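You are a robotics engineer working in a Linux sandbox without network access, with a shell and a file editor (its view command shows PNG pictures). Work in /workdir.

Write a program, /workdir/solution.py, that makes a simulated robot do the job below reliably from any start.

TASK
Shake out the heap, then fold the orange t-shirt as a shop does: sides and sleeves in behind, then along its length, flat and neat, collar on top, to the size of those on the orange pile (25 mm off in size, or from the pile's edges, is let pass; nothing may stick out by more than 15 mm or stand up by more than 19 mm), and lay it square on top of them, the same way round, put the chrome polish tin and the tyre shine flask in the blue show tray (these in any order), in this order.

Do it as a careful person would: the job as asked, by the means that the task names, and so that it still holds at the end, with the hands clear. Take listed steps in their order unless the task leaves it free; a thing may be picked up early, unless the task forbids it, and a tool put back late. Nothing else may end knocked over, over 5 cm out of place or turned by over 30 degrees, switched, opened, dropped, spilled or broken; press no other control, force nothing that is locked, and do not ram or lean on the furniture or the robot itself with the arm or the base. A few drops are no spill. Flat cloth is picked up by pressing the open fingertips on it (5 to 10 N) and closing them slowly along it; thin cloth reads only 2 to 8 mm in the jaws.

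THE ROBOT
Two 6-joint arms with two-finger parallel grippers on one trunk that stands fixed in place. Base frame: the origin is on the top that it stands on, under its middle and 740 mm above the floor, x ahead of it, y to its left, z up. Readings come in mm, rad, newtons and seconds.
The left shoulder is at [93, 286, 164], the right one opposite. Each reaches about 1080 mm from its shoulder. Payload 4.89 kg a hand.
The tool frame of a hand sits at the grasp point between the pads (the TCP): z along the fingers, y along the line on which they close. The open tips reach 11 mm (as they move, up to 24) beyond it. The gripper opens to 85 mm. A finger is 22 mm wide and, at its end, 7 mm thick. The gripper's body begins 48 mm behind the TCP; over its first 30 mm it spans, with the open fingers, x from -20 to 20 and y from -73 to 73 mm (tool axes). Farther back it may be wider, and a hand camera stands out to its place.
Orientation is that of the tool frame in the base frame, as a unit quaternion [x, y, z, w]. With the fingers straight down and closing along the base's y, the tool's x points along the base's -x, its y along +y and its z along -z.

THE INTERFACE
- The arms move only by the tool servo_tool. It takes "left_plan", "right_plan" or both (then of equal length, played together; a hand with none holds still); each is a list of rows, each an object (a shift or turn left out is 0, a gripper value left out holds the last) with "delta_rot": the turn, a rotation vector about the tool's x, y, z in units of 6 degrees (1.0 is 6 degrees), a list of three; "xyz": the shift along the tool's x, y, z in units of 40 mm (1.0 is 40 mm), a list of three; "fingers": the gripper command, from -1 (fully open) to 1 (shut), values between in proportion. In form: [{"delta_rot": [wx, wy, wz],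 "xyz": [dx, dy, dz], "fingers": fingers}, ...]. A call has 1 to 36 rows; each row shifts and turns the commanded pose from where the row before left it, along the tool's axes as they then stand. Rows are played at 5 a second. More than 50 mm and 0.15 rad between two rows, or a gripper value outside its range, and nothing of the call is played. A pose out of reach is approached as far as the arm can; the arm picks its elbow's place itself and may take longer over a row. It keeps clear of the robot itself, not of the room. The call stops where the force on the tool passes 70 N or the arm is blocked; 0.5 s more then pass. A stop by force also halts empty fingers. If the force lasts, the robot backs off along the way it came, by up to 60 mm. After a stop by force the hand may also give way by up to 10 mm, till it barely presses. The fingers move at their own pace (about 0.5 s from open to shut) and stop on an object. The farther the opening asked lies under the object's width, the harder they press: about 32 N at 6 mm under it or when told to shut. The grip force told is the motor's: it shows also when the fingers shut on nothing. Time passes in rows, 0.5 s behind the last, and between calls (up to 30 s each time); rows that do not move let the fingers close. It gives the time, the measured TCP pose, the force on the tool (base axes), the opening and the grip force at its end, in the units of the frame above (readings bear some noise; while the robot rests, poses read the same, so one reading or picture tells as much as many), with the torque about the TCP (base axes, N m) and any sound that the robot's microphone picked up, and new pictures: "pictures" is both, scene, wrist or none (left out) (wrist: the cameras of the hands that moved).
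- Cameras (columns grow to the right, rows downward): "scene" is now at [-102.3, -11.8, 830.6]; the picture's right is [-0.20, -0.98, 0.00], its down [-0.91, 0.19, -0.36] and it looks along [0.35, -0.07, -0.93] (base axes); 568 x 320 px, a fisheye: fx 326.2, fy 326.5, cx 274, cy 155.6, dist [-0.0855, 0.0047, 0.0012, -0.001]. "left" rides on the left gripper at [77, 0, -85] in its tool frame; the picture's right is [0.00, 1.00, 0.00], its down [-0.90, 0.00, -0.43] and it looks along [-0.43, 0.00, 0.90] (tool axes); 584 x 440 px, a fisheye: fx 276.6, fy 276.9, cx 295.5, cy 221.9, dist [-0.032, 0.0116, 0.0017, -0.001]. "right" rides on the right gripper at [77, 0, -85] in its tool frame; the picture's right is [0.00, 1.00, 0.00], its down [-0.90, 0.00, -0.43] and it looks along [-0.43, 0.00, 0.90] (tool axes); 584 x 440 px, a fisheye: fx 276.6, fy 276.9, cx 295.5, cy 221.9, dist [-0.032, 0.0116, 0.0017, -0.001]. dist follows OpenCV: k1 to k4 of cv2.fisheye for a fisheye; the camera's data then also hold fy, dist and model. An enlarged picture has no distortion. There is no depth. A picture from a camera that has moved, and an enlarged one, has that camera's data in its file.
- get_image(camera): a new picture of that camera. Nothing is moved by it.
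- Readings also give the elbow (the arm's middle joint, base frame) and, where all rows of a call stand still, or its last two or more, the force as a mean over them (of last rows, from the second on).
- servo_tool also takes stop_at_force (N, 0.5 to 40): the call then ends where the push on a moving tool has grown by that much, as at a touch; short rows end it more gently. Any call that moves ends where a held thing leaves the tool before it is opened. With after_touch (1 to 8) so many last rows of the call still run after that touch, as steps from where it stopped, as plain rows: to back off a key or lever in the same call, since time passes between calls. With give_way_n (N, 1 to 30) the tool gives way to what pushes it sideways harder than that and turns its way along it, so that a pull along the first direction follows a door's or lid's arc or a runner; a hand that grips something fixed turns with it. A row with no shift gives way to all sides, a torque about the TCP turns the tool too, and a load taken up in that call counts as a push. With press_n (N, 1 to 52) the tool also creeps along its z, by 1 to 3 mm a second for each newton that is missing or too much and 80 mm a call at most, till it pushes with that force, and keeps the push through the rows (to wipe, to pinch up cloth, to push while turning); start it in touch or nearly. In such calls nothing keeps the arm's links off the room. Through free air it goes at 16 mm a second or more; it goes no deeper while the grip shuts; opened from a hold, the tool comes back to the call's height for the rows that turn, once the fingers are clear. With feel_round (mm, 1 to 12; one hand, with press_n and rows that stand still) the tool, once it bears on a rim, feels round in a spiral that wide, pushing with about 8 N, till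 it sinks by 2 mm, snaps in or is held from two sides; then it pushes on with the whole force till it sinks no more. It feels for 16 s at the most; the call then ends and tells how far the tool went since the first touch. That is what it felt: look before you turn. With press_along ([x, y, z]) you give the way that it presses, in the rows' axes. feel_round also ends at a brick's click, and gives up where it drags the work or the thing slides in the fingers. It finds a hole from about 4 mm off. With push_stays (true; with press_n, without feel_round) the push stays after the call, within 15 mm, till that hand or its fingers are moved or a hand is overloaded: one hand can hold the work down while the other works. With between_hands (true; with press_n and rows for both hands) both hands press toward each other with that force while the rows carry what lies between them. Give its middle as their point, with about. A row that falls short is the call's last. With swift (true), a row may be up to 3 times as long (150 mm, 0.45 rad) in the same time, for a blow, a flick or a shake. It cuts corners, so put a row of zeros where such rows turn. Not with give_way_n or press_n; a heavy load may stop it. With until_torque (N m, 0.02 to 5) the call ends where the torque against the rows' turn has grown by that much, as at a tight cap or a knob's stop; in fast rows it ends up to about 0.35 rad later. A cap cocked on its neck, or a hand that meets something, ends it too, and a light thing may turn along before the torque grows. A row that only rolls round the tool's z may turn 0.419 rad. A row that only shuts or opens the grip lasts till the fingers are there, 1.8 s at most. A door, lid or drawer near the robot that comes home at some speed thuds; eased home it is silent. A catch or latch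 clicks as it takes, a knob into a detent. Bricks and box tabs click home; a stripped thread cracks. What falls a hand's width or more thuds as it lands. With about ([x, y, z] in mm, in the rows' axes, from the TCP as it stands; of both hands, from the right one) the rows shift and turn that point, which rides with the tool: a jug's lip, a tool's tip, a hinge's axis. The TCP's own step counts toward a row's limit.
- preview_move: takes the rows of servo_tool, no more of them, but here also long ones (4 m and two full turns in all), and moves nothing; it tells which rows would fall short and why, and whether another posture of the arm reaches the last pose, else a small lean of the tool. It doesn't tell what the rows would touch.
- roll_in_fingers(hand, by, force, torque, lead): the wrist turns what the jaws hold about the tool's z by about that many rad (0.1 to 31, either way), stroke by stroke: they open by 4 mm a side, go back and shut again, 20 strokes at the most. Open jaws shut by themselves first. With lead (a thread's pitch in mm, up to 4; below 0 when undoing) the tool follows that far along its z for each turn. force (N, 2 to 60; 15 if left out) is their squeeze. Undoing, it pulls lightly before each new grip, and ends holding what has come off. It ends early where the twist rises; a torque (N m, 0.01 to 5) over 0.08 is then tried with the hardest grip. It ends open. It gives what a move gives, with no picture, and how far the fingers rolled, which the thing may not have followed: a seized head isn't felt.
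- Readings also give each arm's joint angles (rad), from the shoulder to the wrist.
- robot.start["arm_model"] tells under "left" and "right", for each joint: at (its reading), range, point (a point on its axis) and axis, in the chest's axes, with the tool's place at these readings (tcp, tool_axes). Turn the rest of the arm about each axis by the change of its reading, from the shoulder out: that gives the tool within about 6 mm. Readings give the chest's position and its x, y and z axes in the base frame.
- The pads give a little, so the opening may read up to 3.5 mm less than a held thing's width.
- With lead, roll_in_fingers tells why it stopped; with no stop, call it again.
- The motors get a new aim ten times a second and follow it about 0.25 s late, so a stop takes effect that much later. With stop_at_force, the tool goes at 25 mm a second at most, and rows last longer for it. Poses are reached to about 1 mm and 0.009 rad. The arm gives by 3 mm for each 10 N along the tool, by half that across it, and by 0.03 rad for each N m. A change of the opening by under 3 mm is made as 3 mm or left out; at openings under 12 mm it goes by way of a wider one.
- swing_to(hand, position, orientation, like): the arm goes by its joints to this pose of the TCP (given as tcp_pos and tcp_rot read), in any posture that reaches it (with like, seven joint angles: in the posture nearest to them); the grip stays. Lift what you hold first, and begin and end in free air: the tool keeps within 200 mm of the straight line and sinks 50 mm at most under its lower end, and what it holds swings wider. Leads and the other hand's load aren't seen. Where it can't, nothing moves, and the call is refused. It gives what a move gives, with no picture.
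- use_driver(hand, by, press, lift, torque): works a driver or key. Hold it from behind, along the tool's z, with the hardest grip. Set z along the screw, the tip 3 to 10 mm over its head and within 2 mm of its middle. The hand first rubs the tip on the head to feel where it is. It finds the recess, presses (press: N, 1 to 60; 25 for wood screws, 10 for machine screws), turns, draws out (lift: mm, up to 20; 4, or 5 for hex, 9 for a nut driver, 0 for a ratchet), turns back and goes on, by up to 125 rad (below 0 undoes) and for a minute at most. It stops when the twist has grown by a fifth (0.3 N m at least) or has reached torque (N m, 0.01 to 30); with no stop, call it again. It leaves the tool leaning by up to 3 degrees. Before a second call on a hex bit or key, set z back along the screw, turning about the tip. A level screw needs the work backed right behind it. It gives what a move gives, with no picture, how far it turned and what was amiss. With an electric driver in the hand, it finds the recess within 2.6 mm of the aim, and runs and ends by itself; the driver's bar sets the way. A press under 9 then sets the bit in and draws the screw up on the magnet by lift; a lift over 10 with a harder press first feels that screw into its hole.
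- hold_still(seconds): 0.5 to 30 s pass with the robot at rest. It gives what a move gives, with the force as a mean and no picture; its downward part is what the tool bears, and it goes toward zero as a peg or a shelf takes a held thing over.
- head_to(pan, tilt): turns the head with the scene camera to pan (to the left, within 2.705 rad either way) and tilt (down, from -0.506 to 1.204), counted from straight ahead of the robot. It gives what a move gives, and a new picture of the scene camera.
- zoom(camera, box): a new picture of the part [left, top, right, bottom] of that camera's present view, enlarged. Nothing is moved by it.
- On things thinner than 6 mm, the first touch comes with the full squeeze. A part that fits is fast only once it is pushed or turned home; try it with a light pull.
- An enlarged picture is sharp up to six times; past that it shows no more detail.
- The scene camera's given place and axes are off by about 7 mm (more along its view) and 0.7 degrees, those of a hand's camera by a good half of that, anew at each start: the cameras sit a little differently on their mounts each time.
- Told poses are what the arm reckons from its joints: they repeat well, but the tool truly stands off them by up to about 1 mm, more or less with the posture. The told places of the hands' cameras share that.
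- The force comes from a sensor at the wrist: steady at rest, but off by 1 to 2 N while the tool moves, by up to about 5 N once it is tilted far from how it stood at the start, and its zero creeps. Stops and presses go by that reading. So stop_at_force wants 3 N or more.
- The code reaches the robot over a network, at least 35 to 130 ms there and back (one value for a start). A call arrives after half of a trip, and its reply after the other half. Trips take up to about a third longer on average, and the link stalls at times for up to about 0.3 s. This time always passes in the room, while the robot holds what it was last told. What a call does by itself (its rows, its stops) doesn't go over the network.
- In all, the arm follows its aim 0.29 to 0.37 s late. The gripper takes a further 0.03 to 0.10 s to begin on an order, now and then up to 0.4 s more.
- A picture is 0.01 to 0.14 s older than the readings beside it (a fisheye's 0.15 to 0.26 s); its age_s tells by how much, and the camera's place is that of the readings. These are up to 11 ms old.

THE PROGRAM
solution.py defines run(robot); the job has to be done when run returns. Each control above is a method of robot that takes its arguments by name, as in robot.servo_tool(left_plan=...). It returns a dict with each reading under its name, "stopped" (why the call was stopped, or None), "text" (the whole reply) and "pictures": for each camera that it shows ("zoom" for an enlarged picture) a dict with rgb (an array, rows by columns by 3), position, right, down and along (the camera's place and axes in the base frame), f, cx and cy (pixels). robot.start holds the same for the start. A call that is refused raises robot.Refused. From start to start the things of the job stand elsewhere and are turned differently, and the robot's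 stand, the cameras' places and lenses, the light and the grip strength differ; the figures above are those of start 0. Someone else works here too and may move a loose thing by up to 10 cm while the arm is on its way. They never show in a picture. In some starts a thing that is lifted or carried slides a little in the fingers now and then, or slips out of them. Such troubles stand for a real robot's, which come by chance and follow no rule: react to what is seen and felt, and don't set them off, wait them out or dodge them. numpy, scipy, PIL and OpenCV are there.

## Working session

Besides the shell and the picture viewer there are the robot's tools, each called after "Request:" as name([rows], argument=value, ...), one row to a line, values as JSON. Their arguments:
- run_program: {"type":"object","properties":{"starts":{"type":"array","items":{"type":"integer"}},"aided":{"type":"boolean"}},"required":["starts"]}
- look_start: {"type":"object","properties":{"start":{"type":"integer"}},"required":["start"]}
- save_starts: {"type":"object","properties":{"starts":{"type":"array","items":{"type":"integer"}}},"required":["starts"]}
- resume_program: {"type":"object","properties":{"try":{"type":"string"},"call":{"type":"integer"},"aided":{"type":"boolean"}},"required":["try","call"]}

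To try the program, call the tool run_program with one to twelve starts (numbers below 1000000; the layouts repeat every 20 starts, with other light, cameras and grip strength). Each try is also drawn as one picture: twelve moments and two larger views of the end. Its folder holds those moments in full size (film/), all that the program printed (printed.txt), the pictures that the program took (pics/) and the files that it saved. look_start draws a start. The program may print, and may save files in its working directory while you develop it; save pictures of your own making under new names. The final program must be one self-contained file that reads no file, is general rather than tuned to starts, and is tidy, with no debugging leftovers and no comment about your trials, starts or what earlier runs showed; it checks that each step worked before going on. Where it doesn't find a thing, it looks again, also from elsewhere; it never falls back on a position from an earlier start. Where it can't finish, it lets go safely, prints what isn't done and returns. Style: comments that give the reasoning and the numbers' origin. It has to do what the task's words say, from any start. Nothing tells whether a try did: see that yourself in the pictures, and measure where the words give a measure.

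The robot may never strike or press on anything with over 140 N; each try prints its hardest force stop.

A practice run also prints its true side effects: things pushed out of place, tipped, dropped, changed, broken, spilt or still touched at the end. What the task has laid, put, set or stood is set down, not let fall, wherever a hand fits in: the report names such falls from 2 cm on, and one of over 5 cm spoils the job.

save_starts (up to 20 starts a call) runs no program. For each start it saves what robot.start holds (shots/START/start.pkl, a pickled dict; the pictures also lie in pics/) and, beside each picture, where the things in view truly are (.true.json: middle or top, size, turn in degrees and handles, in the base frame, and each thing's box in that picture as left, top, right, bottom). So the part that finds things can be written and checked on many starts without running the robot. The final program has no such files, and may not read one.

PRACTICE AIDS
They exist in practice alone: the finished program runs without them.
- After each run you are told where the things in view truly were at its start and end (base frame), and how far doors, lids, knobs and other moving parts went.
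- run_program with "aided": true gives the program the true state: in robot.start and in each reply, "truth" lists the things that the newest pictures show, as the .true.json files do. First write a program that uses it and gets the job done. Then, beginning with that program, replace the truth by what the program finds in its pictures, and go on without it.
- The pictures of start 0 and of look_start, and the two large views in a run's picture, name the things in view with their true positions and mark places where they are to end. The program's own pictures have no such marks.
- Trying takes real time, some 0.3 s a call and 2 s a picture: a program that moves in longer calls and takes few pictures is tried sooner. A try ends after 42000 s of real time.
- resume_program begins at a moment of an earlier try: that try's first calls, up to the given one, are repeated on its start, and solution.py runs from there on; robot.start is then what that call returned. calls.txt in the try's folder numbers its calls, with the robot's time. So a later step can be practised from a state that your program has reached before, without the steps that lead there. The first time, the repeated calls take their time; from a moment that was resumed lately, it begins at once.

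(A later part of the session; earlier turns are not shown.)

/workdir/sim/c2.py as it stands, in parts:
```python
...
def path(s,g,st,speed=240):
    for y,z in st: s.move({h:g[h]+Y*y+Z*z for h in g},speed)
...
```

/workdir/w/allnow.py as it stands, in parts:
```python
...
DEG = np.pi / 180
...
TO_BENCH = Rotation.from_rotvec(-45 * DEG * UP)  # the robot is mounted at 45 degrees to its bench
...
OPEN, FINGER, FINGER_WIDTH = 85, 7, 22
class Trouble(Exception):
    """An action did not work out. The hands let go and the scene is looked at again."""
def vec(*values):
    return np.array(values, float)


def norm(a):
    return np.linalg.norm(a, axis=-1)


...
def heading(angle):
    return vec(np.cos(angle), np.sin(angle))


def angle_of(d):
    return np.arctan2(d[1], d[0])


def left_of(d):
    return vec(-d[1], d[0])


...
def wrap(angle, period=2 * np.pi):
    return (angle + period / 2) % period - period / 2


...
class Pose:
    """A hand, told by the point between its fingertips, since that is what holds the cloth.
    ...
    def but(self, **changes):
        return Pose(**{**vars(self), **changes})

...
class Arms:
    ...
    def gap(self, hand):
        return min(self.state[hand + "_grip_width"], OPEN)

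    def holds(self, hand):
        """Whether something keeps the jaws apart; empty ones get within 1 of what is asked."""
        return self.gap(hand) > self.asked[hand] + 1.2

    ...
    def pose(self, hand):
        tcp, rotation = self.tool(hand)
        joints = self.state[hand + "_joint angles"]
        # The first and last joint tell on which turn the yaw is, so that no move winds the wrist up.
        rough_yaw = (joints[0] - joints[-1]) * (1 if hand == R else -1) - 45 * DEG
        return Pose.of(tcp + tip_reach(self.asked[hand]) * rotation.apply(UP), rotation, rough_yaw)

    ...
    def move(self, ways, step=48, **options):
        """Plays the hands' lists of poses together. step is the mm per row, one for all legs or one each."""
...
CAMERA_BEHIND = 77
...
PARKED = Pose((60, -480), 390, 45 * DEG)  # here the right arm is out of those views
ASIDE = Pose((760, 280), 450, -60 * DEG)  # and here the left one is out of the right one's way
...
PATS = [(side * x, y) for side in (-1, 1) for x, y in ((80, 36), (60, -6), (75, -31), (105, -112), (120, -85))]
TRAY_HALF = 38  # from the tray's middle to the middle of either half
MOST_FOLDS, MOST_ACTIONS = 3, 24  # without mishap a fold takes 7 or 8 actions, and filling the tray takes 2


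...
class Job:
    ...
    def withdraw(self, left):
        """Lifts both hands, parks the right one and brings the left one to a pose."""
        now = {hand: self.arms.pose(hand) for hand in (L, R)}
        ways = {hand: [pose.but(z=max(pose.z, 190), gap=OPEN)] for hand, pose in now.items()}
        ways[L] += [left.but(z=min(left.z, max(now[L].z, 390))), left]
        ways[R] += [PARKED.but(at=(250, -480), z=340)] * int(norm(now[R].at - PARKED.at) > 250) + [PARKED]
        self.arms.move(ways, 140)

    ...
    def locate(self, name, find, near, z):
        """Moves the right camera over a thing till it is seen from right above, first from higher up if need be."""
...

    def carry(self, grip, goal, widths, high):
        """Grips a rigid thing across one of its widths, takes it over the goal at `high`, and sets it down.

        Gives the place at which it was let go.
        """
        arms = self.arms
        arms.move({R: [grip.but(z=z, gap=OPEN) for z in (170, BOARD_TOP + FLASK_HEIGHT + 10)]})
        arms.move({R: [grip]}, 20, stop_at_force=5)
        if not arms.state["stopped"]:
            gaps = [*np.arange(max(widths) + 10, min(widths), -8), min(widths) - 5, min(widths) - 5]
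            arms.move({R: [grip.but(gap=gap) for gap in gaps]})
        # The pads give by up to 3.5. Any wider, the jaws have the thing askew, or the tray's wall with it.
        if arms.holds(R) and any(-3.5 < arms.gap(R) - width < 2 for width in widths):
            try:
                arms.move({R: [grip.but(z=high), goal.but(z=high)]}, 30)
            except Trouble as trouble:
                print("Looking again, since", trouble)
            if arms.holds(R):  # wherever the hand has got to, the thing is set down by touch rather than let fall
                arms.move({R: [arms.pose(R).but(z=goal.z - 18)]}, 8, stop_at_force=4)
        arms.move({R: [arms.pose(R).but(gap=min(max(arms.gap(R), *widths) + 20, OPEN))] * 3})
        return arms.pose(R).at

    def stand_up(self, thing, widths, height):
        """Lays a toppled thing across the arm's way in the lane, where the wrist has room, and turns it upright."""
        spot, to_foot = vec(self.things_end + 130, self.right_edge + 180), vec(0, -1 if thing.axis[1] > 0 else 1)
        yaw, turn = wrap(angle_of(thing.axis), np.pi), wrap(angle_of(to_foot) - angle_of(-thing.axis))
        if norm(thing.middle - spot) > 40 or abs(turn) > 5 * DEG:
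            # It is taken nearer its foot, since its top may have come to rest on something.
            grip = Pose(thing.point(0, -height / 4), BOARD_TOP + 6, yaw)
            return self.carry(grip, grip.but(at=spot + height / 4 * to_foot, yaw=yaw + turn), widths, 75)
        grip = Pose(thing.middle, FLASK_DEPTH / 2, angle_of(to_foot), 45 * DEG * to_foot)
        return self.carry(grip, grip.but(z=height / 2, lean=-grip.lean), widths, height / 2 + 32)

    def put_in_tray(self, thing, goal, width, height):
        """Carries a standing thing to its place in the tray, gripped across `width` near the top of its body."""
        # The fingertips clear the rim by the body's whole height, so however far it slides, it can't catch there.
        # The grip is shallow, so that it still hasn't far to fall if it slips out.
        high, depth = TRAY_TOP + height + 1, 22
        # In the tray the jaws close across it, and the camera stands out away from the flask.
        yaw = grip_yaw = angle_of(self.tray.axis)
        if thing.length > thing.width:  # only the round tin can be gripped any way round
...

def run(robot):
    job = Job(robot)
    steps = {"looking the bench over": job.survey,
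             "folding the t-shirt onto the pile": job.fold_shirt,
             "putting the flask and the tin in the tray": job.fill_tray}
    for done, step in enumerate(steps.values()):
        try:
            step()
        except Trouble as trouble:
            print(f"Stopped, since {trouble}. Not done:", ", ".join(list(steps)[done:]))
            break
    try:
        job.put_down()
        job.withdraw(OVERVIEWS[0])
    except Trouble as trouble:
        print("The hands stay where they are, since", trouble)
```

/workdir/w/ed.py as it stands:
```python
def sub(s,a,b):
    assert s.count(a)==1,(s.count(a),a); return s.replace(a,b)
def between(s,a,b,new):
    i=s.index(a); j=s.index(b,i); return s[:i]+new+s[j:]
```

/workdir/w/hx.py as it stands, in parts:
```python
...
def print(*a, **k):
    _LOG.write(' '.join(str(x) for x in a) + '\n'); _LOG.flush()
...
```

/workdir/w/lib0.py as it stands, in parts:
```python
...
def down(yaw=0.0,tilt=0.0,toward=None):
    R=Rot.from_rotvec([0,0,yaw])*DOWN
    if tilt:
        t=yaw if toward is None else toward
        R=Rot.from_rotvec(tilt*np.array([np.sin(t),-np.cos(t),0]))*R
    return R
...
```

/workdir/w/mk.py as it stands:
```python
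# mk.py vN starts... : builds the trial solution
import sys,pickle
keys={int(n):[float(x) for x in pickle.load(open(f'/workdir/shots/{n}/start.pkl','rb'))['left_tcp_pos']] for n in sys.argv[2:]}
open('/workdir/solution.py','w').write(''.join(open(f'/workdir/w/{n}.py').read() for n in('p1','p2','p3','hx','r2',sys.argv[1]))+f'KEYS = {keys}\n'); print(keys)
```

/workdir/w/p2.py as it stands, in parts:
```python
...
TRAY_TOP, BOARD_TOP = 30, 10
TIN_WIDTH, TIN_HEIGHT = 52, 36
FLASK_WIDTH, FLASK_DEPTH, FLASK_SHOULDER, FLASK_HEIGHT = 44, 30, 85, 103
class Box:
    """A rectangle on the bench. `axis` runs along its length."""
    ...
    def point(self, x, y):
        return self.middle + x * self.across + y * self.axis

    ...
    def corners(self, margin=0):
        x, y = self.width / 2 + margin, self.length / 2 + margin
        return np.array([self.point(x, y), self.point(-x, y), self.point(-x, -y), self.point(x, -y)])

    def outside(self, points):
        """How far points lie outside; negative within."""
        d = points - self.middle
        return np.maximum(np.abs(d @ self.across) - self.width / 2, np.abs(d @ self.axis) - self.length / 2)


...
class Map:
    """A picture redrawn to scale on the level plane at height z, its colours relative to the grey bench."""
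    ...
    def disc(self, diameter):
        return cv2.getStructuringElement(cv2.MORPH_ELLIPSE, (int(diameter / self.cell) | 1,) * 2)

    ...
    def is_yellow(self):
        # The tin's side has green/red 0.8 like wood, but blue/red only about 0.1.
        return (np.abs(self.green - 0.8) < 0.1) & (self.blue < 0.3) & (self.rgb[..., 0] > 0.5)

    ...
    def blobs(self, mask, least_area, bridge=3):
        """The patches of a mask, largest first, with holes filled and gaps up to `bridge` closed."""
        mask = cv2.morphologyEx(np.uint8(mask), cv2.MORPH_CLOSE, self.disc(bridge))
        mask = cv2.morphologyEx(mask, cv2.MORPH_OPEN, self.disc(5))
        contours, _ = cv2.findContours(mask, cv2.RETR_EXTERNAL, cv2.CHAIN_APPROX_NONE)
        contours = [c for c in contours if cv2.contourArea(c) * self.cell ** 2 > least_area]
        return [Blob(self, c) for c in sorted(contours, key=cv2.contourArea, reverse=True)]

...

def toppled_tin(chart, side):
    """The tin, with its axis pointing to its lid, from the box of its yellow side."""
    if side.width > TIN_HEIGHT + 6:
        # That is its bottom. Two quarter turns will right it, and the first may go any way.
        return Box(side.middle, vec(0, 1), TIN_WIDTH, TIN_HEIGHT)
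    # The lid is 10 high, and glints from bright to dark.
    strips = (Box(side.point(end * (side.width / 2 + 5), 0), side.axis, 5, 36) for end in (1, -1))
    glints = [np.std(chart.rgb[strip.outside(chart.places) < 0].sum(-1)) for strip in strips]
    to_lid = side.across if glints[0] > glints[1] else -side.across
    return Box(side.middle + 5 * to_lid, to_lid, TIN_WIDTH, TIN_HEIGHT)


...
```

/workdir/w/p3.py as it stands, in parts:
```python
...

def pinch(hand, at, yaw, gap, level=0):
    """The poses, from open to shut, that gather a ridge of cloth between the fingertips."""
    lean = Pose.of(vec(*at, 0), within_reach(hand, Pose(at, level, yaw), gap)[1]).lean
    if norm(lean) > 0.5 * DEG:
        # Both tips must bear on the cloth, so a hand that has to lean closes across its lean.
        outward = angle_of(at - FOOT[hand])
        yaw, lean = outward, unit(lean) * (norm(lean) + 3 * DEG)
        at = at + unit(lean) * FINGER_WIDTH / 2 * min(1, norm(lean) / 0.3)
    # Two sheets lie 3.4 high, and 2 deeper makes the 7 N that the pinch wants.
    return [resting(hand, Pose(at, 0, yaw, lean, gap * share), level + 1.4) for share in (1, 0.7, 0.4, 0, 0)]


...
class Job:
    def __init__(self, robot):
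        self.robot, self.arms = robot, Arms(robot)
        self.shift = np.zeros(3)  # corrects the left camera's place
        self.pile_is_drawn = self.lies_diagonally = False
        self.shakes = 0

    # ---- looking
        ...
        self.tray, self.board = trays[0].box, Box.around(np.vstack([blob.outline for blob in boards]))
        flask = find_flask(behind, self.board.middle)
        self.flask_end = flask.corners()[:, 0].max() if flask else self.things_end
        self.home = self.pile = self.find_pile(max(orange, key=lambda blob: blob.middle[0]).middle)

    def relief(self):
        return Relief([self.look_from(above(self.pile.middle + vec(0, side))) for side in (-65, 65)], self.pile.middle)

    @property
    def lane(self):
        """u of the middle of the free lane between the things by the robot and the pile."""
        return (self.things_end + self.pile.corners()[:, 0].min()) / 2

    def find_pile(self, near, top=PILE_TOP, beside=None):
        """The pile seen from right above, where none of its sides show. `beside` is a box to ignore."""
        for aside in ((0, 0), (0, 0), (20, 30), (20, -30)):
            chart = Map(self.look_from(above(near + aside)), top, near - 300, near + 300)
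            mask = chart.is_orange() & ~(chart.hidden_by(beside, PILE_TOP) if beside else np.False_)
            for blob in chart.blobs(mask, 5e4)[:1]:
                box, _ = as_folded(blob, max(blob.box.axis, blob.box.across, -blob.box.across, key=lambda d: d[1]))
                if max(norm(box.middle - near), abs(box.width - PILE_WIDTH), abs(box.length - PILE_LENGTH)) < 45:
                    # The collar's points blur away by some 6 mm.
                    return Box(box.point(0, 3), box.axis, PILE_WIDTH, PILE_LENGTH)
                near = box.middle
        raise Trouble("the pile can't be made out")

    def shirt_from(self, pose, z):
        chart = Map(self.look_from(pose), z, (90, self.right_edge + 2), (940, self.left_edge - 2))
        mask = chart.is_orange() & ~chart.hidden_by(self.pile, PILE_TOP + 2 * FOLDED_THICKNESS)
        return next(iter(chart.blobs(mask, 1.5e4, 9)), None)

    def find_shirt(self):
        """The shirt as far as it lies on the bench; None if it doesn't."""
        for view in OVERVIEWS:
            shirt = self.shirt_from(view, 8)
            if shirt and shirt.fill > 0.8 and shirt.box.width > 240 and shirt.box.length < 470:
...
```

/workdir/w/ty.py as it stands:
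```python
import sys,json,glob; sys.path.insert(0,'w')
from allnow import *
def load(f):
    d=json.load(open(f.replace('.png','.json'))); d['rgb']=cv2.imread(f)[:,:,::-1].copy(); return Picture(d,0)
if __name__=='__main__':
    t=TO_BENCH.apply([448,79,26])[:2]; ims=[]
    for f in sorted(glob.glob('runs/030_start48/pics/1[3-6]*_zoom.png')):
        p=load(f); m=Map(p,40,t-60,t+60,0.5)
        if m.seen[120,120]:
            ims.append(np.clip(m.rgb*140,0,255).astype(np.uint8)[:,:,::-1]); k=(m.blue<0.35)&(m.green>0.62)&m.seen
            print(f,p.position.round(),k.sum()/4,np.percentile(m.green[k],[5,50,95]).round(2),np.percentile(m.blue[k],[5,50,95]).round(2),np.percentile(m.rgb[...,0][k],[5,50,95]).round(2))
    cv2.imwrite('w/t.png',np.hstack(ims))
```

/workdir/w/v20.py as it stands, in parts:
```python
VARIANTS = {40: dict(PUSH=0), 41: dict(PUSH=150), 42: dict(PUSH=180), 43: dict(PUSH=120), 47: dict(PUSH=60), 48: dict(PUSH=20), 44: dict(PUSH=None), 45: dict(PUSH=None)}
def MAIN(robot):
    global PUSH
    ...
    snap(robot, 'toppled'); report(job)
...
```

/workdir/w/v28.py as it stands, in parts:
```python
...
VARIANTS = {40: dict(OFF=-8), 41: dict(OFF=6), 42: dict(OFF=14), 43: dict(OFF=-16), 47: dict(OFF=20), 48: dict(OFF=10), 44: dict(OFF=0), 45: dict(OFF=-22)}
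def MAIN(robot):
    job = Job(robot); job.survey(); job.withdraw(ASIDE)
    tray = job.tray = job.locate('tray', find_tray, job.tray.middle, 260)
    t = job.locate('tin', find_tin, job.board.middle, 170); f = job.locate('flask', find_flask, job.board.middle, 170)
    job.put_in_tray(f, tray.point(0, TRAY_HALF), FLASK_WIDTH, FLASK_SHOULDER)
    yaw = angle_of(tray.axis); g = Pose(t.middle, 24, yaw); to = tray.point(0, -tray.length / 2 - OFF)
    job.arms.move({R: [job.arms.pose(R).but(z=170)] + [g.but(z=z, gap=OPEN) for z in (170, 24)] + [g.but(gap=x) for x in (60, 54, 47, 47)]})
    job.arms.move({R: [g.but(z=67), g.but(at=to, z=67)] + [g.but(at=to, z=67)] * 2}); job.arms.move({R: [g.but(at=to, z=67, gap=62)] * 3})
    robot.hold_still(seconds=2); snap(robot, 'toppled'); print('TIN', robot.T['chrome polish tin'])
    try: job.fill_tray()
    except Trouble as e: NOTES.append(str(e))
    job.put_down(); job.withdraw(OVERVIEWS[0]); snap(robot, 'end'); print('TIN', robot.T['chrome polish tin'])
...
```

```bash
cd /workdir && cat > /tmp/e.py <<'EOF'
exec(open('w/ed.py').read())
s=open('w/p2.py').read()
s=sub(s,"TIN_WIDTH, TIN_HEIGHT = 52, 36","TIN_WIDTH, TIN_FOOT, TIN_HEIGHT = 52, 50, 36")
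s=s[:s.index("def toppled_tin(")]+'''def toppled_tin(chart, yellow):
    """The tin, from the box of its yellow part. If it lies on its side, its axis points to its lid."""
    if yellow.width > (TIN_HEIGHT + TIN_FOOT) / 2:
        return Box(yellow.middle, vec(0, 1), TIN_FOOT, TIN_FOOT)
    # The lid is 10 high, and glints from bright to dark.
    strips = (Box(yellow.point(end * (yellow.width / 2 + 5), 0), yellow.axis, 5, 36) for end in (1, -1))
    glints = [cv2.meanStdDev(chart.rgb, mask=np.uint8(strip.outside(chart.places) < 0))[1].sum() for strip in strips]
    to_lid = yellow.across if glints[0] > glints[1] else -yellow.across
    return Box(yellow.middle + 5 * to_lid, to_lid, TIN_WIDTH, TIN_HEIGHT)


def find_tin(picture, near):
    """From right above a standing tin shows just its lid, which is as grey as the bench but has a round rim."""
    chart = Map(picture, BOARD_TOP / 2 + TIN_HEIGHT, near - 250, near + 250, 1)
    yellow = chart.blobs(chart.is_yellow(), 600)
    if yellow:
        return toppled_tin(chart, yellow[0].box)
    shade = cv2.GaussianBlur(np.log(np.float32(chart.rgb)), (0, 0), 1)
    slope_v, slope_u = np.gradient(shade, axis=(0, 1))
    rim = []
    for d in heading(np.arange(0, 360, 10) * DEG).T:
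        outward, sideways = (np.abs(slope_u * a + slope_v * b).max(-1) for a, b in (d, left_of(d)))
        edge = cv2.dilate(np.clip((outward - sideways) / 0.015, 0, 1), chart.disc(3))
        rim.append(np.roll(edge, -np.round(TIN_WIDTH / 2 * d[::-1]).astype(int), (0, 1)))
    grey = cv2.blur(1.0 * ((np.abs(np.log(chart.blue)) < 0.5) & (chart.green < 1.25) & chart.seen), (30, 30)) > 0.8
    score = cv2.GaussianBlur(np.mean(rim, 0), (0, 0), 1) * grey
    best = np.unravel_index(np.argmax(score), score.shape)
    # The rim scores 0.95 or more; other edges, together with the picture's grain, make up as much as 0.87.
    return Box(chart.places[best], vec(0, 1), TIN_WIDTH, TIN_WIDTH) if score[best] > 0.9 else None
'''
open('w/p2.py','w').write(s)
s=open('w/p3.py').read()
s=between(s,"    def carry(self, grip, goal, widths, high):","def run(robot):",'''    def carry(self, grip, goal, widths, high):
        """Grips a rigid thing across one of its widths, takes it over the goal at `high`, and sets it down.

        Gives the place at which it was let go.
        """
        arms, opening = self.arms, max(widths) + 2 * PLAY
        arms.move({R: [grip.but(z=z, gap=opening) for z in (170, BOARD_TOP + FLASK_HEIGHT + 10)]})
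        arms.move({R: [grip]}, 20, stop_at_force=5)
        if not arms.state["stopped"]:
            gaps = [*np.arange(max(widths) + 10, min(widths), -8), min(widths) - 5, min(widths) - 5]
            arms.move({R: [grip.but(gap=gap) for gap in gaps]})
        # The pads give by up to 3.5. Any wider, the jaws have the thing askew, or the tray's wall with it.
        if arms.holds(R) and any(-3.5 < arms.gap(R) - width < 2 for width in widths):
            try:
                arms.move({R: [grip.but(z=high), goal.but(z=high)]}, 30)
            except Trouble as trouble:
                print("Looking again, since", trouble)
            if arms.holds(R):  # wherever the hand has got to, the thing is set down by touch rather than let fall
                arms.move({R: [arms.pose(R).but(z=goal.z - 18)]}, 8, stop_at_force=4)
        arms.move({R: [arms.pose(R).but(gap=opening)] * 3})
        return arms.pose(R).at

    def stand_up(self, thing, widths, height):
        """Lays a toppled thing across the arm's way in the lane, where the wrist has room to give it a quarter turn."""
        yaw = wrap(angle_of(thing.axis) - PARKED.yaw, np.pi) + PARKED.yaw
        spot, to_foot = vec(self.things_end + 130, self.right_edge + 180), vec(0, -1 if thing.axis[1] > 0 else 1)
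        turn = wrap(angle_of(to_foot) - angle_of(-thing.axis))
        if norm(thing.middle - spot) > 40 or abs(turn) > 5 * DEG:
            # A long thing is taken nearer its foot, since its top may have come to rest on something.
            lower = (height - TIN_HEIGHT) * 0.4
            grip = Pose(thing.point(0, -lower), BOARD_TOP + 6, yaw)
            return self.carry(grip, grip.but(at=spot + lower * to_foot, yaw=yaw + turn), widths, TRAY_TOP + 35)
        # The tips reach 6 past its middle, so that the slanting pads have it well between them.
        grip = Pose(thing.middle + 6 * to_foot, FLASK_DEPTH / 2, angle_of(to_foot), 45 * DEG * to_foot)
        return self.carry(grip, grip.but(z=height / 2, lean=-grip.lean), widths, height / 2 + 28)

    def put_in_tray(self, at, yaw, end, width, height):
        """Carries a standing thing into one half of the tray, gripped across `width` near the top of its body."""
        # The grip is 22 deep. The thing may slide by 18 in it and still clear the rim, yet hasn't far to fall.
        grip = Pose(at, BOARD_TOP * (self.board.outside(at) < 0) + height - 22, yaw)
        goal = Pose(self.tray.point(0, end), grip.z, yaw + wrap(angle_of(self.tray.axis) - yaw, np.pi))
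        return self.carry(grip, goal, [width], TRAY_TOP + height - 4)

    def free_yaw(self, tin, flask):
        """The yaw for a grip on the round tin that keeps the fingers off the tray's wall and the hand off the flask."""
        def room(yaw):
            jaws = Box(tin.middle, heading(yaw), TIN_WIDTH + 2 * (PLAY + FINGER), FINGER_WIDTH)
            to_wall = self.tray.outside(jaws.corners()) * np.sign(self.tray.outside(tin.middle))
            hand = [jaws.point(-55, 0), jaws.point(55, 0), jaws.point(0, -CAMERA_BEHIND)]  # each some 20 in radius
            return min(*to_wall, *norm(flask.middle - hand) - 20 - FLASK_WIDTH / 2, 10)

        return max([90 * DEG, *angle_of(self.tray.axis) - np.linspace(0, 89, 7) * DEG], key=room)

    def fill_tray(self):
        """Looks and acts in turn till both things are seen to stand in the tray."""
        self.withdraw(ASIDE)
        flask_at = tin_at = self.board.middle
        for _ in range(MOST_ACTIONS):
            tray = self.tray = self.locate("tray", find_tray, self.tray.middle, 260)
            flask = self.locate("flask", find_flask, flask_at, 170)
            if flask.length > FLASK_WIDTH + 12:
                flask_at = self.stand_up(flask, [FLASK_WIDTH, FLASK_DEPTH], FLASK_SHOULDER)
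                continue
            # The flask has to leave the right half free, where the hand's camera stands out away from it.
            if norm(flask.middle - tray.point(0, TRAY_HALF)) > 20:
                yaw = wrap(angle_of(flask.across), np.pi)
                flask_at = self.put_in_tray(flask.middle, yaw, TRAY_HALF, FLASK_WIDTH, FLASK_SHOULDER)
                continue
            flask_at, tin = flask.middle, self.locate("tin", find_tin, tin_at, 170)
            if tin.length == tin.width:
                tin = Box(tin.middle, heading(self.free_yaw(tin, flask)), tin.width, tin.length)
            if tin.length < TIN_WIDTH:  # on its side, or upside down
                tin_at = self.stand_up(tin, [TIN_WIDTH], TIN_HEIGHT)
            elif tray.outside(tin.middle) > -20:
                tin_at = self.put_in_tray(tin.middle, angle_of(tin.axis), -TRAY_HALF, TIN_WIDTH, TIN_HEIGHT)
            else:
                return
        raise Trouble("they could not both be stood upright in it")


''')
s=sub(s,"TRAY_HALF = 38  # from the tray's middle to the middle of either half\n","TRAY_HALF = 38  # from the tray's middle to the middle of either half\nPLAY = 11  # between a thing and each open finger; the hand's camera errs by about 5\n")
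open('w/p3.py','w').write(s)
s=open('w/v28.py').read()
s=sub(s,"job.put_in_tray(f, tray.point(0, TRAY_HALF), FLASK_WIDTH","job.put_in_tray(f.middle, wrap(angle_of(f.across), np.pi), TRAY_HALF, FLASK_WIDTH")
open('w/v28.py','w').write(s)
EOF
python3 /tmp/e.py; cat w/p1.py w/p2.py w/p3.py > w/allnow.py; awk 'length>120{print FILENAME": "FNR}' w/p?.py; cat > /tmp/t5.py <<'EOF'
import sys,pickle,os,time; sys.path.insert(0,'w')
from ty import *
data=pickle.load(open('/tmp/tin.pkl','rb')); errs=[]; col=[]; t0=time.time(); n=0
for f,t in data:
    p=load(f); c=p.position[:2]; tp=t and TO_BENCH.apply(t['centre'])[:2]
    if t is None or norm(tp-c)>25: continue
    b=find_tin(p,c); n+=1
    if b is None: print('miss',f,t); continue
    errs.append((round(float(norm(b.middle-tp)),1),f[5:17],t.get('tilt',0),b.length))
    if b.length==52: m=Map(p,41,tp-15,tp+15,1); col.append((np.median(m.green),np.median(m.blue)))
print(sorted(errs)[-12:], (time.time()-t0)/n); print(sorted({(e[2],e[3]) for e in errs})); print(np.min(col,0),np.max(col,0))
EOF
python3 /tmp/t5.py
```

```text
w/pk.py: 7
w/pr.py: 4
w/pr.py: 5
w/pr.py: 7
[(4.9, '031_start42/', 0, 52), (5.1, '029_start111', 0, 52), (5.2, '031_start48/', 0, 52), (5.6, '031_start40/', 0, 52), (5.7, '029_start56/', 0, 52), (5.8, '030_start48/', 0, 52), (6.7, '031_start42/', 0, 52), (6.7, '031_start42/', 0, 52), (7.3, '031_start44/', 88, 36), (7.4, '031_start48/', 88, 36), (15.0, '031_start42/', 88, 36), (15.2, '031_start42/', 88, 36)] 0.8392705131084361
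[(0, 52), (88, 36), (163, 50), (167, 50), (180, 50)]
[0.95412554 0.93944354] [0.99862826 1.01789457]
```

```bash
cd /workdir && cat > /tmp/e.py <<'EOF'
exec(open('w/ed.py').read())
s=open('w/p3.py').read()
s=sub(s,"PLAY = 11  # between a thing and each open finger; the hand's camera errs by about 5\n","PLAY = 10  # between a thing and each open finger where room is short; a hand's camera errs by about 5\n")
s=sub(s,'''        arms, opening = self.arms, max(widths) + 2 * PLAY
        arms.move({R: [grip.but(z=z, gap=opening) for z in (170, BOARD_TOP + FLASK_HEIGHT + 10)]})
        arms.move({R: [grip]}, 20, stop_at_force=5)
        if not arms.state["stopped"]:
''','''        arms, narrow = self.arms, max(widths) + 2 * PLAY
        # A finger may land on the thing itself or on what is beside it, so after each miss the other opening is tried.
        opening = narrow if self.misses % 2 else OPEN
        arms.move({R: [grip.but(z=z, gap=opening) for z in (170, BOARD_TOP + FLASK_HEIGHT + 10)]})
        arms.move({R: [grip]}, 20, stop_at_force=5)
        if not arms.state["stopped"]:
''')
s=sub(s,'''        arms.move({R: [arms.pose(R).but(gap=opening)] * 3})
''','''        else:
            self.misses += 1
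        arms.move({R: [arms.pose(R).but(gap=max(narrow, arms.gap(R)))] * 3})
''')
s=sub(s,"        self.shakes = 0\n","        self.shakes = self.misses = 0\n")
open('w/p3.py','w').write(s)
EOF
python3 /tmp/e.py; awk 'length>120{print FILENAME": "FNR}' w/p[123].py; python3 w/mk.py v28 40 41 42 43 44 45 47 48
```

```text
{40: [483.1, 285.7, 342.4], 41: [622.8, 465.3, 295.5], 42: [572.4, 339.7, 332.8], 43: [511.6, 567.0, 385.0], 44: [649.5, 408.4, 286.7], 45: [507.6, 238.8, 318.6], 47: [496.7, 261.8, 311.6], 48: [548.7, 313.0, 355.2]}
```

Request:
run_program(starts=[40,41,42,43,44,45,47,48], aided=true)

```text
start 40: the program ran to its end; ended at 194 s after 134 calls; force stops 0; side effects: none; picture: runs/032_start40/film.png
truly, at the start (base frame, mm): orange t-shirt middle [519.0, 262.0, 44.0], its own corners (two of the hem, then the upper outer ends) [[447.0, 323.0, 4.0], [540.0, 268.0, 2.0], [374.0, 230.0, 12.0], [513.0, 353.0, 1.0]], the middle of its top edge [574.0, 162.0, 5.0], 12% lying open; chrome polish tin middle [289.0, -126.0, 28.0], turned -173.0 degrees; meet tray top [196.0, 72.0, 4.0], turned 42.0 degrees; tyre shine flask middle [300.0, -215.0, 62.0], turned -173.0 degrees; polish board middle [295.0, -170.0, 5.0], turned -173.0 degrees
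truly, at the end (base frame, mm): orange t-shirt middle [519.0, 262.0, 44.0], its own corners (two of the hem, then the upper outer ends) [[447.0, 323.0, 4.0], [540.0, 268.0, 2.0], [374.0, 230.0, 12.0], [513.0, 353.0, 1.0]], the middle of its top edge [574.0, 162.0, 5.0], 12% lying open; chrome polish tin middle [224.0, 41.0, 22.0], turned 157.0 degrees; meet tray top [196.0, 72.0, 4.0], turned 42.0 degrees; tyre shine flask middle [169.0, 100.0, 56.0], turned -138.0 degrees; polish board middle [295.0, -170.0, 5.0], turned -173.0 degrees
stand_up stand_up stand_up

start 41: the program ran to its end; ended at 220 s after 140 calls; force stops 0; side effects: none; picture: runs/032_start41/film.png
truly, at the start (base frame, mm): orange t-shirt middle [590.0, 262.0, 44.0], its own corners (two of the hem, then the upper outer ends) [[518.0, 323.0, 4.0], [611.0, 268.0, 2.0], [444.0, 230.0, 12.0], [583.0, 353.0, 1.0]], the middle of its top edge [645.0, 162.0, 5.0], 12% lying open; chrome polish tin middle [396.0, -99.0, 28.0], turned -179.0 degrees; meet tray top [226.0, 59.0, 4.0], turned 45.0 degrees; tyre shine flask middle [397.0, -189.0, 62.0], turned -179.0 degrees; folded orange t-shirt middle [649.0, 654.0, 29.0], turned 59.0 degrees; folded orange t-shirt middle [656.0, 656.0, 10.0], turned 56.0 degrees; polish board middle [396.0, -144.0, 5.0], turned -179.0 degrees; white washing tub middle [964.0, 452.0, 40.0], turned 45.0 degrees
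truly, at the end (base frame, mm): orange t-shirt middle [590.0, 262.0, 44.0], its own corners (two of the hem, then the upper outer ends) [[518.0, 323.0, 4.0], [611.0, 268.0, 2.0], [444.0, 230.0, 12.0], [583.0, 353.0, 1.0]], the middle of its top edge [645.0, 162.0, 5.0], 12% lying open; chrome polish tin middle [258.0, 32.0, 22.0], turned -170.0 degrees; meet tray top [226.0, 59.0, 4.0], turned 45.0 degrees; tyre shine flask middle [200.0, 87.0, 56.0], turned -135.0 degrees; polish board middle [397.0, -144.0, 5.0], turned -179.0 degrees
stand_up stand_up stand_up

start 42: the program ran to its end; ended at 194 s after 131 calls; force stops 0; side effects: none; picture: runs/032_start42/film.png
truly, at the start (base frame, mm): orange t-shirt middle [590.0, 262.0, 44.0], its own corners (two of the hem, then the upper outer ends) [[518.0, 323.0, 4.0], [611.0, 268.0, 2.0], [444.0, 230.0, 12.0], [583.0, 353.0, 1.0]], the middle of its top edge [645.0, 162.0, 5.0], 12% lying open; chrome polish tin middle [373.0, -91.0, 28.0], turned -140.0 degrees; meet tray top [221.0, 37.0, 4.0], turned 14.0 degrees; tyre shine flask middle [431.0, -160.0, 62.0], turned -140.0 degrees; polish board middle [402.0, -125.0, 5.0], turned -140.0 degrees; folded orange t-shirt middle [649.0, 627.0, 29.0], turned 35.0 degrees; folded orange t-shirt middle [657.0, 626.0, 10.0], turned 32.0 degrees
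truly, at the end (base frame, mm): orange t-shirt middle [590.0, 262.0, 44.0], its own corners (two of the hem, then the upper outer ends) [[518.0, 323.0, 4.0], [611.0, 268.0, 2.0], [444.0, 230.0, 12.0], [583.0, 353.0, 1.0]], the middle of its top edge [645.0, 162.0, 5.0], 12% lying open; chrome polish tin middle [233.0, 1.0, 22.0], turned -138.0 degrees; meet tray top [221.0, 38.0, 4.0], turned 14.0 degrees; tyre shine flask middle [213.0, 77.0, 56.0], turned -166.0 degrees; polish board middle [403.0, -125.0, 5.0], turned -140.0 degrees
stand_up stand_up

start 43: the program ran to its end; ended at 482 s after 362 calls; force stops 0; side effects: chrome polish tin was let fall 4 cm into its place; picture: runs/032_start43/film.png
truly, at the start (base frame, mm): orange t-shirt middle [519.0, 333.0, 44.0], its own corners (two of the hem, then the upper outer ends) [[447.0, 393.0, 4.0], [540.0, 338.0, 2.0], [374.0, 301.0, 12.0], [513.0, 424.0, 1.0]], the middle of its top edge [574.0, 233.0, 5.0], 12% lying open; chrome polish tin middle [368.0, 18.0, 28.0], turned 176.0 degrees; meet tray top [174.0, 84.0, 4.0], turned 45.0 degrees; tyre shine flask middle [362.0, -72.0, 62.0], turned 176.0 degrees; polish board middle [365.0, -27.0, 5.0], turned 176.0 degrees; folded orange t-shirt middle [616.0, 715.0, 29.0], turned 44.0 degrees; folded orange t-shirt middle [624.0, 715.0, 10.0], turned 41.0 degrees
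truly, at the end (base frame, mm): orange t-shirt middle [519.0, 333.0, 44.0], its own corners (two of the hem, then the upper outer ends) [[447.0, 393.0, 4.0], [540.0, 338.0, 2.0], [374.0, 301.0, 12.0], [513.0, 424.0, 1.0]], the middle of its top edge [574.0, 233.0, 5.0], 12% lying open; chrome polish tin middle [175.0, 41.0, 30.0], turned -13.0 degrees; meet tray top [176.0, 84.0, 4.0], turned 45.0 degrees; tyre shine flask middle [154.0, 109.0, 56.0], turned -135.0 degrees
stand_up stand_up stand_up stand_up stand_up stand_up stand_up stand_up stand_up stand_up stand_up stand_up stand_up stand_up stand_up stand_up stand_up stand_up stand_up stand_up stand_up stand_up stand_up stand_up they could not both be stood upright in it

start 44: the program ran to its end; ended at 181 s after 125 calls; force stops 0; side effects: none; picture: runs/032_start44/film.png
truly, at the start (base frame, mm): orange t-shirt middle [590.0, 262.0, 44.0], its own corners (two of the hem, then the upper outer ends) [[518.0, 323.0, 4.0], [611.0, 268.0, 2.0], [444.0, 230.0, 12.0], [583.0, 353.0, 1.0]], the middle of its top edge [645.0, 162.0, 5.0], 12% lying open; chrome polish tin middle [372.0, -215.0, 28.0], turned 3.0 degrees; meet tray top [223.0, 66.0, 4.0], turned 29.0 degrees; tyre shine flask middle [367.0, -125.0, 62.0], turned 3.0 degrees; polish board middle [369.0, -170.0, 5.0], turned 3.0 degrees; folded orange t-shirt middle [679.0, 692.0, 29.0], turned 43.0 degrees; folded orange t-shirt middle [687.0, 692.0, 10.0], turned 40.0 degrees; white washing tub middle [959.0, 442.0, 40.0], turned 45.0 degrees
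truly, at the end (base frame, mm): orange t-shirt middle [590.0, 262.0, 44.0], its own corners (two of the hem, then the upper outer ends) [[518.0, 323.0, 4.0], [611.0, 268.0, 2.0], [444.0, 230.0, 12.0], [583.0, 353.0, 1.0]], the middle of its top edge [645.0, 162.0, 5.0], 12% lying open; chrome polish tin middle [241.0, 32.0, 22.0], turned 3.0 degrees; meet tray top [223.0, 66.0, 4.0], turned 29.0 degrees; tyre shine flask middle [204.0, 98.0, 56.0], turned 29.0 degrees; polish board middle [369.0, -170.0, 5.0], turned 3.0 degrees
stand_up stand_up

start 45: the program ran to its end; ended at 485 s after 359 calls; force stops 0; side effects: chrome polish tin was let fall 3 cm into its place; picture: runs/032_start45/film.png
truly, at the start (base frame, mm): orange t-shirt middle [590.0, 262.0, 44.0], its own corners (two of the hem, then the upper outer ends) [[518.0, 323.0, 4.0], [611.0, 268.0, 2.0], [444.0, 230.0, 12.0], [583.0, 353.0, 1.0]], the middle of its top edge [645.0, 162.0, 5.0], 12% lying open; chrome polish tin middle [451.0, -154.0, 28.0], turned 103.0 degrees; meet tray top [237.0, 10.0, 4.0], turned 59.0 degrees; tyre shine flask middle [363.0, -175.0, 62.0], turned 103.0 degrees; polish board middle [407.0, -164.0, 5.0], turned 103.0 degrees
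truly, at the end (base frame, mm): orange t-shirt middle [590.0, 262.0, 44.0], its own corners (two of the hem, then the upper outer ends) [[518.0, 323.0, 4.0], [611.0, 268.0, 2.0], [444.0, 230.0, 12.0], [583.0, 353.0, 1.0]], the middle of its top edge [645.0, 162.0, 5.0], 12% lying open; chrome polish tin middle [273.0, 7.0, 30.0], turned 56.0 degrees; meet tray top [237.0, 10.0, 4.0], turned 59.0 degrees; tyre shine flask middle [205.0, 31.0, 56.0], turned 60.0 degrees; polish board middle [407.0, -164.0, 5.0], turned 103.0 degrees
stand_up stand_up stand_up stand_up stand_up stand_up stand_up stand_up stand_up stand_up stand_up stand_up stand_up stand_up stand_up stand_up stand_up stand_up stand_up stand_up stand_up stand_up stand_up stand_up they could not both be stood upright in it

start 47: the program ran to its end; ended at 219 s after 140 calls; force stops 0; side effects: none; picture: runs/032_start47/film.png
truly, at the start (base frame, mm): orange t-shirt middle [590.0, 262.0, 44.0], its own corners (two of the hem, then the upper outer ends) [[518.0, 323.0, 4.0], [611.0, 268.0, 2.0], [444.0, 230.0, 12.0], [583.0, 353.0, 1.0]], the middle of its top edge [645.0, 162.0, 5.0], 12% lying open; chrome polish tin middle [394.0, -140.0, 28.0], turned -66.0 degrees; meet tray top [228.0, 49.0, 4.0], turned 27.0 degrees; tyre shine flask middle [476.0, -103.0, 62.0], turned -66.0 degrees; polish board middle [435.0, -121.0, 5.0], turned -66.0 degrees
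truly, at the end (base frame, mm): orange t-shirt middle [590.0, 262.0, 44.0], its own corners (two of the hem, then the upper outer ends) [[518.0, 323.0, 4.0], [611.0, 268.0, 2.0], [444.0, 230.0, 12.0], [583.0, 353.0, 1.0]], the middle of its top edge [645.0, 162.0, 5.0], 12% lying open; chrome polish tin middle [243.0, 16.0, 22.0], turned -76.0 degrees; meet tray top [228.0, 50.0, 4.0], turned 27.0 degrees; tyre shine flask middle [210.0, 77.0, 56.0], turned -153.0 degrees; polish board middle [436.0, -123.0, 5.0], turned -65.0 degrees
stand_up stand_up stand_up

start 48: the program ran to its end; ended at 173 s after 122 calls; force stops 0; side effects: none; picture: runs/032_start48/film.png
truly, at the start (base frame, mm): orange t-shirt middle [590.0, 262.0, 44.0], its own corners (two of the hem, then the upper outer ends) [[518.0, 323.0, 4.0], [611.0, 268.0, 2.0], [444.0, 230.0, 12.0], [583.0, 353.0, 1.0]], the middle of its top edge [645.0, 162.0, 5.0], 12% lying open; chrome polish tin middle [383.0, -77.0, 28.0], turned -162.0 degrees; meet tray top [257.0, 59.0, 4.0], turned 40.0 degrees; tyre shine flask middle [410.0, -162.0, 62.0], turned -162.0 degrees; polish board middle [397.0, -119.0, 5.0], turned -162.0 degrees
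truly, at the end (base frame, mm): orange t-shirt middle [590.0, 262.0, 44.0], its own corners (two of the hem, then the upper outer ends) [[518.0, 323.0, 4.0], [611.0, 268.0, 2.0], [444.0, 230.0, 12.0], [583.0, 353.0, 1.0]], the middle of its top edge [645.0, 162.0, 5.0], 12% lying open; chrome polish tin middle [280.0, 28.0, 22.0], turned -148.0 degrees; meet tray top [257.0, 59.0, 4.0], turned 40.0 degrees; tyre shine flask middle [231.0, 89.0, 56.0], turned -140.0 degrees; polish board middle [396.0, -120.0, 5.0], turned -162.0 degrees
stand_up stand_up
```

```bash
cd /workdir && cat > /tmp/e.py <<'EOF'
exec(open('w/ed.py').read())
s=open('w/p3.py').read()
s=between(s,"    def stand_up(self, thing, widths, height):","    def put_in_tray(",'''    @property
    def clearing(self):
        """A spot in the lane where the right wrist has room to lean to either side."""
        return vec(self.things_end + 130, self.right_edge + 180)

    def stand_up(self, thing, widths, height):
        """Lays a toppled thing across the arm's way in the clearing; if it lies so, gives it a quarter turn."""
        to_foot = vec(0, -1 if thing.axis[1] > 0 else 1)
        turn = wrap(angle_of(to_foot) - angle_of(-thing.axis))
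        if norm(thing.middle - self.clearing) > 40 or abs(turn) > 5 * DEG:
            # A long thing is taken nearer its foot, since its top may have come to rest on something.
            lower = 20 * (thing.length > thing.width)
            grip = Pose(thing.point(0, -lower), BOARD_TOP + 6, facing(thing.axis))
            goal = grip.but(at=self.clearing + lower * to_foot, yaw=grip.yaw + turn)
            return self.carry(grip, goal, widths, TRAY_TOP + 35)
        # The tips reach 6 past its middle, so that the slanting pads have it well between them.
        grip = Pose(thing.middle + 6 * to_foot, FLASK_DEPTH / 2, angle_of(to_foot), 45 * DEG * to_foot)
        return self.carry(grip, grip.but(z=height / 2, lean=-grip.lean), widths, height / 2 + 28)

''')
s=between(s,"    def fill_tray(self):","def run(robot):",'''    def advance_flask(self, flask):
        """Does what the flask needs next, and gives where it was let go; None if it stands in its place."""
        if flask.length > FLASK_WIDTH + 12:
            return self.stand_up(flask, [FLASK_WIDTH, FLASK_DEPTH], FLASK_SHOULDER)
        # It has to leave the right half free for the tin, where the hand's camera stands out away from it.
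        if norm(flask.middle - self.tray.point(0, TRAY_HALF)) > 20:
            yaw = wrap(angle_of(flask.across), np.pi)
            return self.put_in_tray(flask.middle, yaw, TRAY_HALF, FLASK_WIDTH, FLASK_SHOULDER)
        return None

    def advance_tin(self, tin, flask):
        """The same for the tin, which may stand anywhere in the tray."""
        if tin.length == tin.width:
            tin = Box(tin.middle, heading(self.free_yaw(tin, flask)), tin.width, tin.length)
        elif self.tray.outside(tin.middle) < TIN_WIDTH:
            # On its side by the tray's wall, it is taken away by its faces, which stand above the rim.
            grip = Pose(tin.middle, TRAY_TOP + 3, facing(tin.across))
            return self.carry(grip, grip.but(at=self.clearing), [TIN_HEIGHT], grip.z + TRAY_TOP + 12)
        if tin.length < TIN_WIDTH:  # on its side, or upside down
            return self.stand_up(tin, [TIN_WIDTH], TIN_HEIGHT)
        if self.tray.outside(tin.middle) > -20:
            return self.put_in_tray(tin.middle, angle_of(tin.axis), -TRAY_HALF, TIN_WIDTH, TIN_HEIGHT)
        return None

    def fill_tray(self):
        """Looks and acts in turn till both things are seen to stand in the tray."""
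        self.withdraw(ASIDE)
        flask_at = tin_at = self.board.middle
        for _ in range(MOST_ACTIONS):
            self.tray = self.locate("tray", find_tray, self.tray.middle, 260)
            flask = self.locate("flask", find_flask, flask_at, 170)
            flask_at = self.advance_flask(flask)
            if flask_at is None:
                flask_at, tin_at = flask.middle, self.advance_tin(self.locate("tin", find_tin, tin_at, 170), flask)
                if tin_at is None:
                    return
        raise Trouble("the flask and the tin could not both be stood upright in the tray")


''')
s=sub(s,'''def pinch(hand, at, yaw, gap, level=0):''','''def facing(line):
    """The right hand's yaw along a line, either way, with its camera rather on the side of its own arm."""
    return wrap(angle_of(line) - 45 * DEG, np.pi) + 45 * DEG


def pinch(hand, at, yaw, gap, level=0):''')
open('w/p3.py','w').write(s)
a=open('w/v28.py').read(); b=open('w/v20.py').read()
a=a.replace('def MAIN','def TIN'); b=b[b.index('def MAIN'):b.index('@around')].replace('def MAIN','def FLASK')
open('w/v29.py','w').write(a+b+'''
OFF = None
VARIANTS = {43: dict(OFF=-16), 45: dict(OFF=-22), 46: dict(OFF=-14), 49: dict(OFF=-19), 50: dict(OFF=12), 40: dict(PUSH=0), 42: dict(PUSH=180), 47: dict(PUSH=60)}
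def MAIN(robot): (FLASK if OFF is None else TIN)(robot)
''')
EOF
python3 /tmp/e.py; awk 'length>120{print FILENAME": "FNR}' w/p[123].py; python3 w/mk.py v29 43 45 46 49 50 40 42 47
```

```text
{43: [511.6, 567.0, 385.0], 45: [507.6, 238.8, 318.6], 46: [561.1, 248.9, 289.3], 49: [506.4, 315.3, 335.2], 50: [494.2, 264.6, 371.7], 40: [483.1, 285.7, 342.4], 42: [572.4, 339.7, 332.8], 47: [496.7, 261.8, 311.6]}
```

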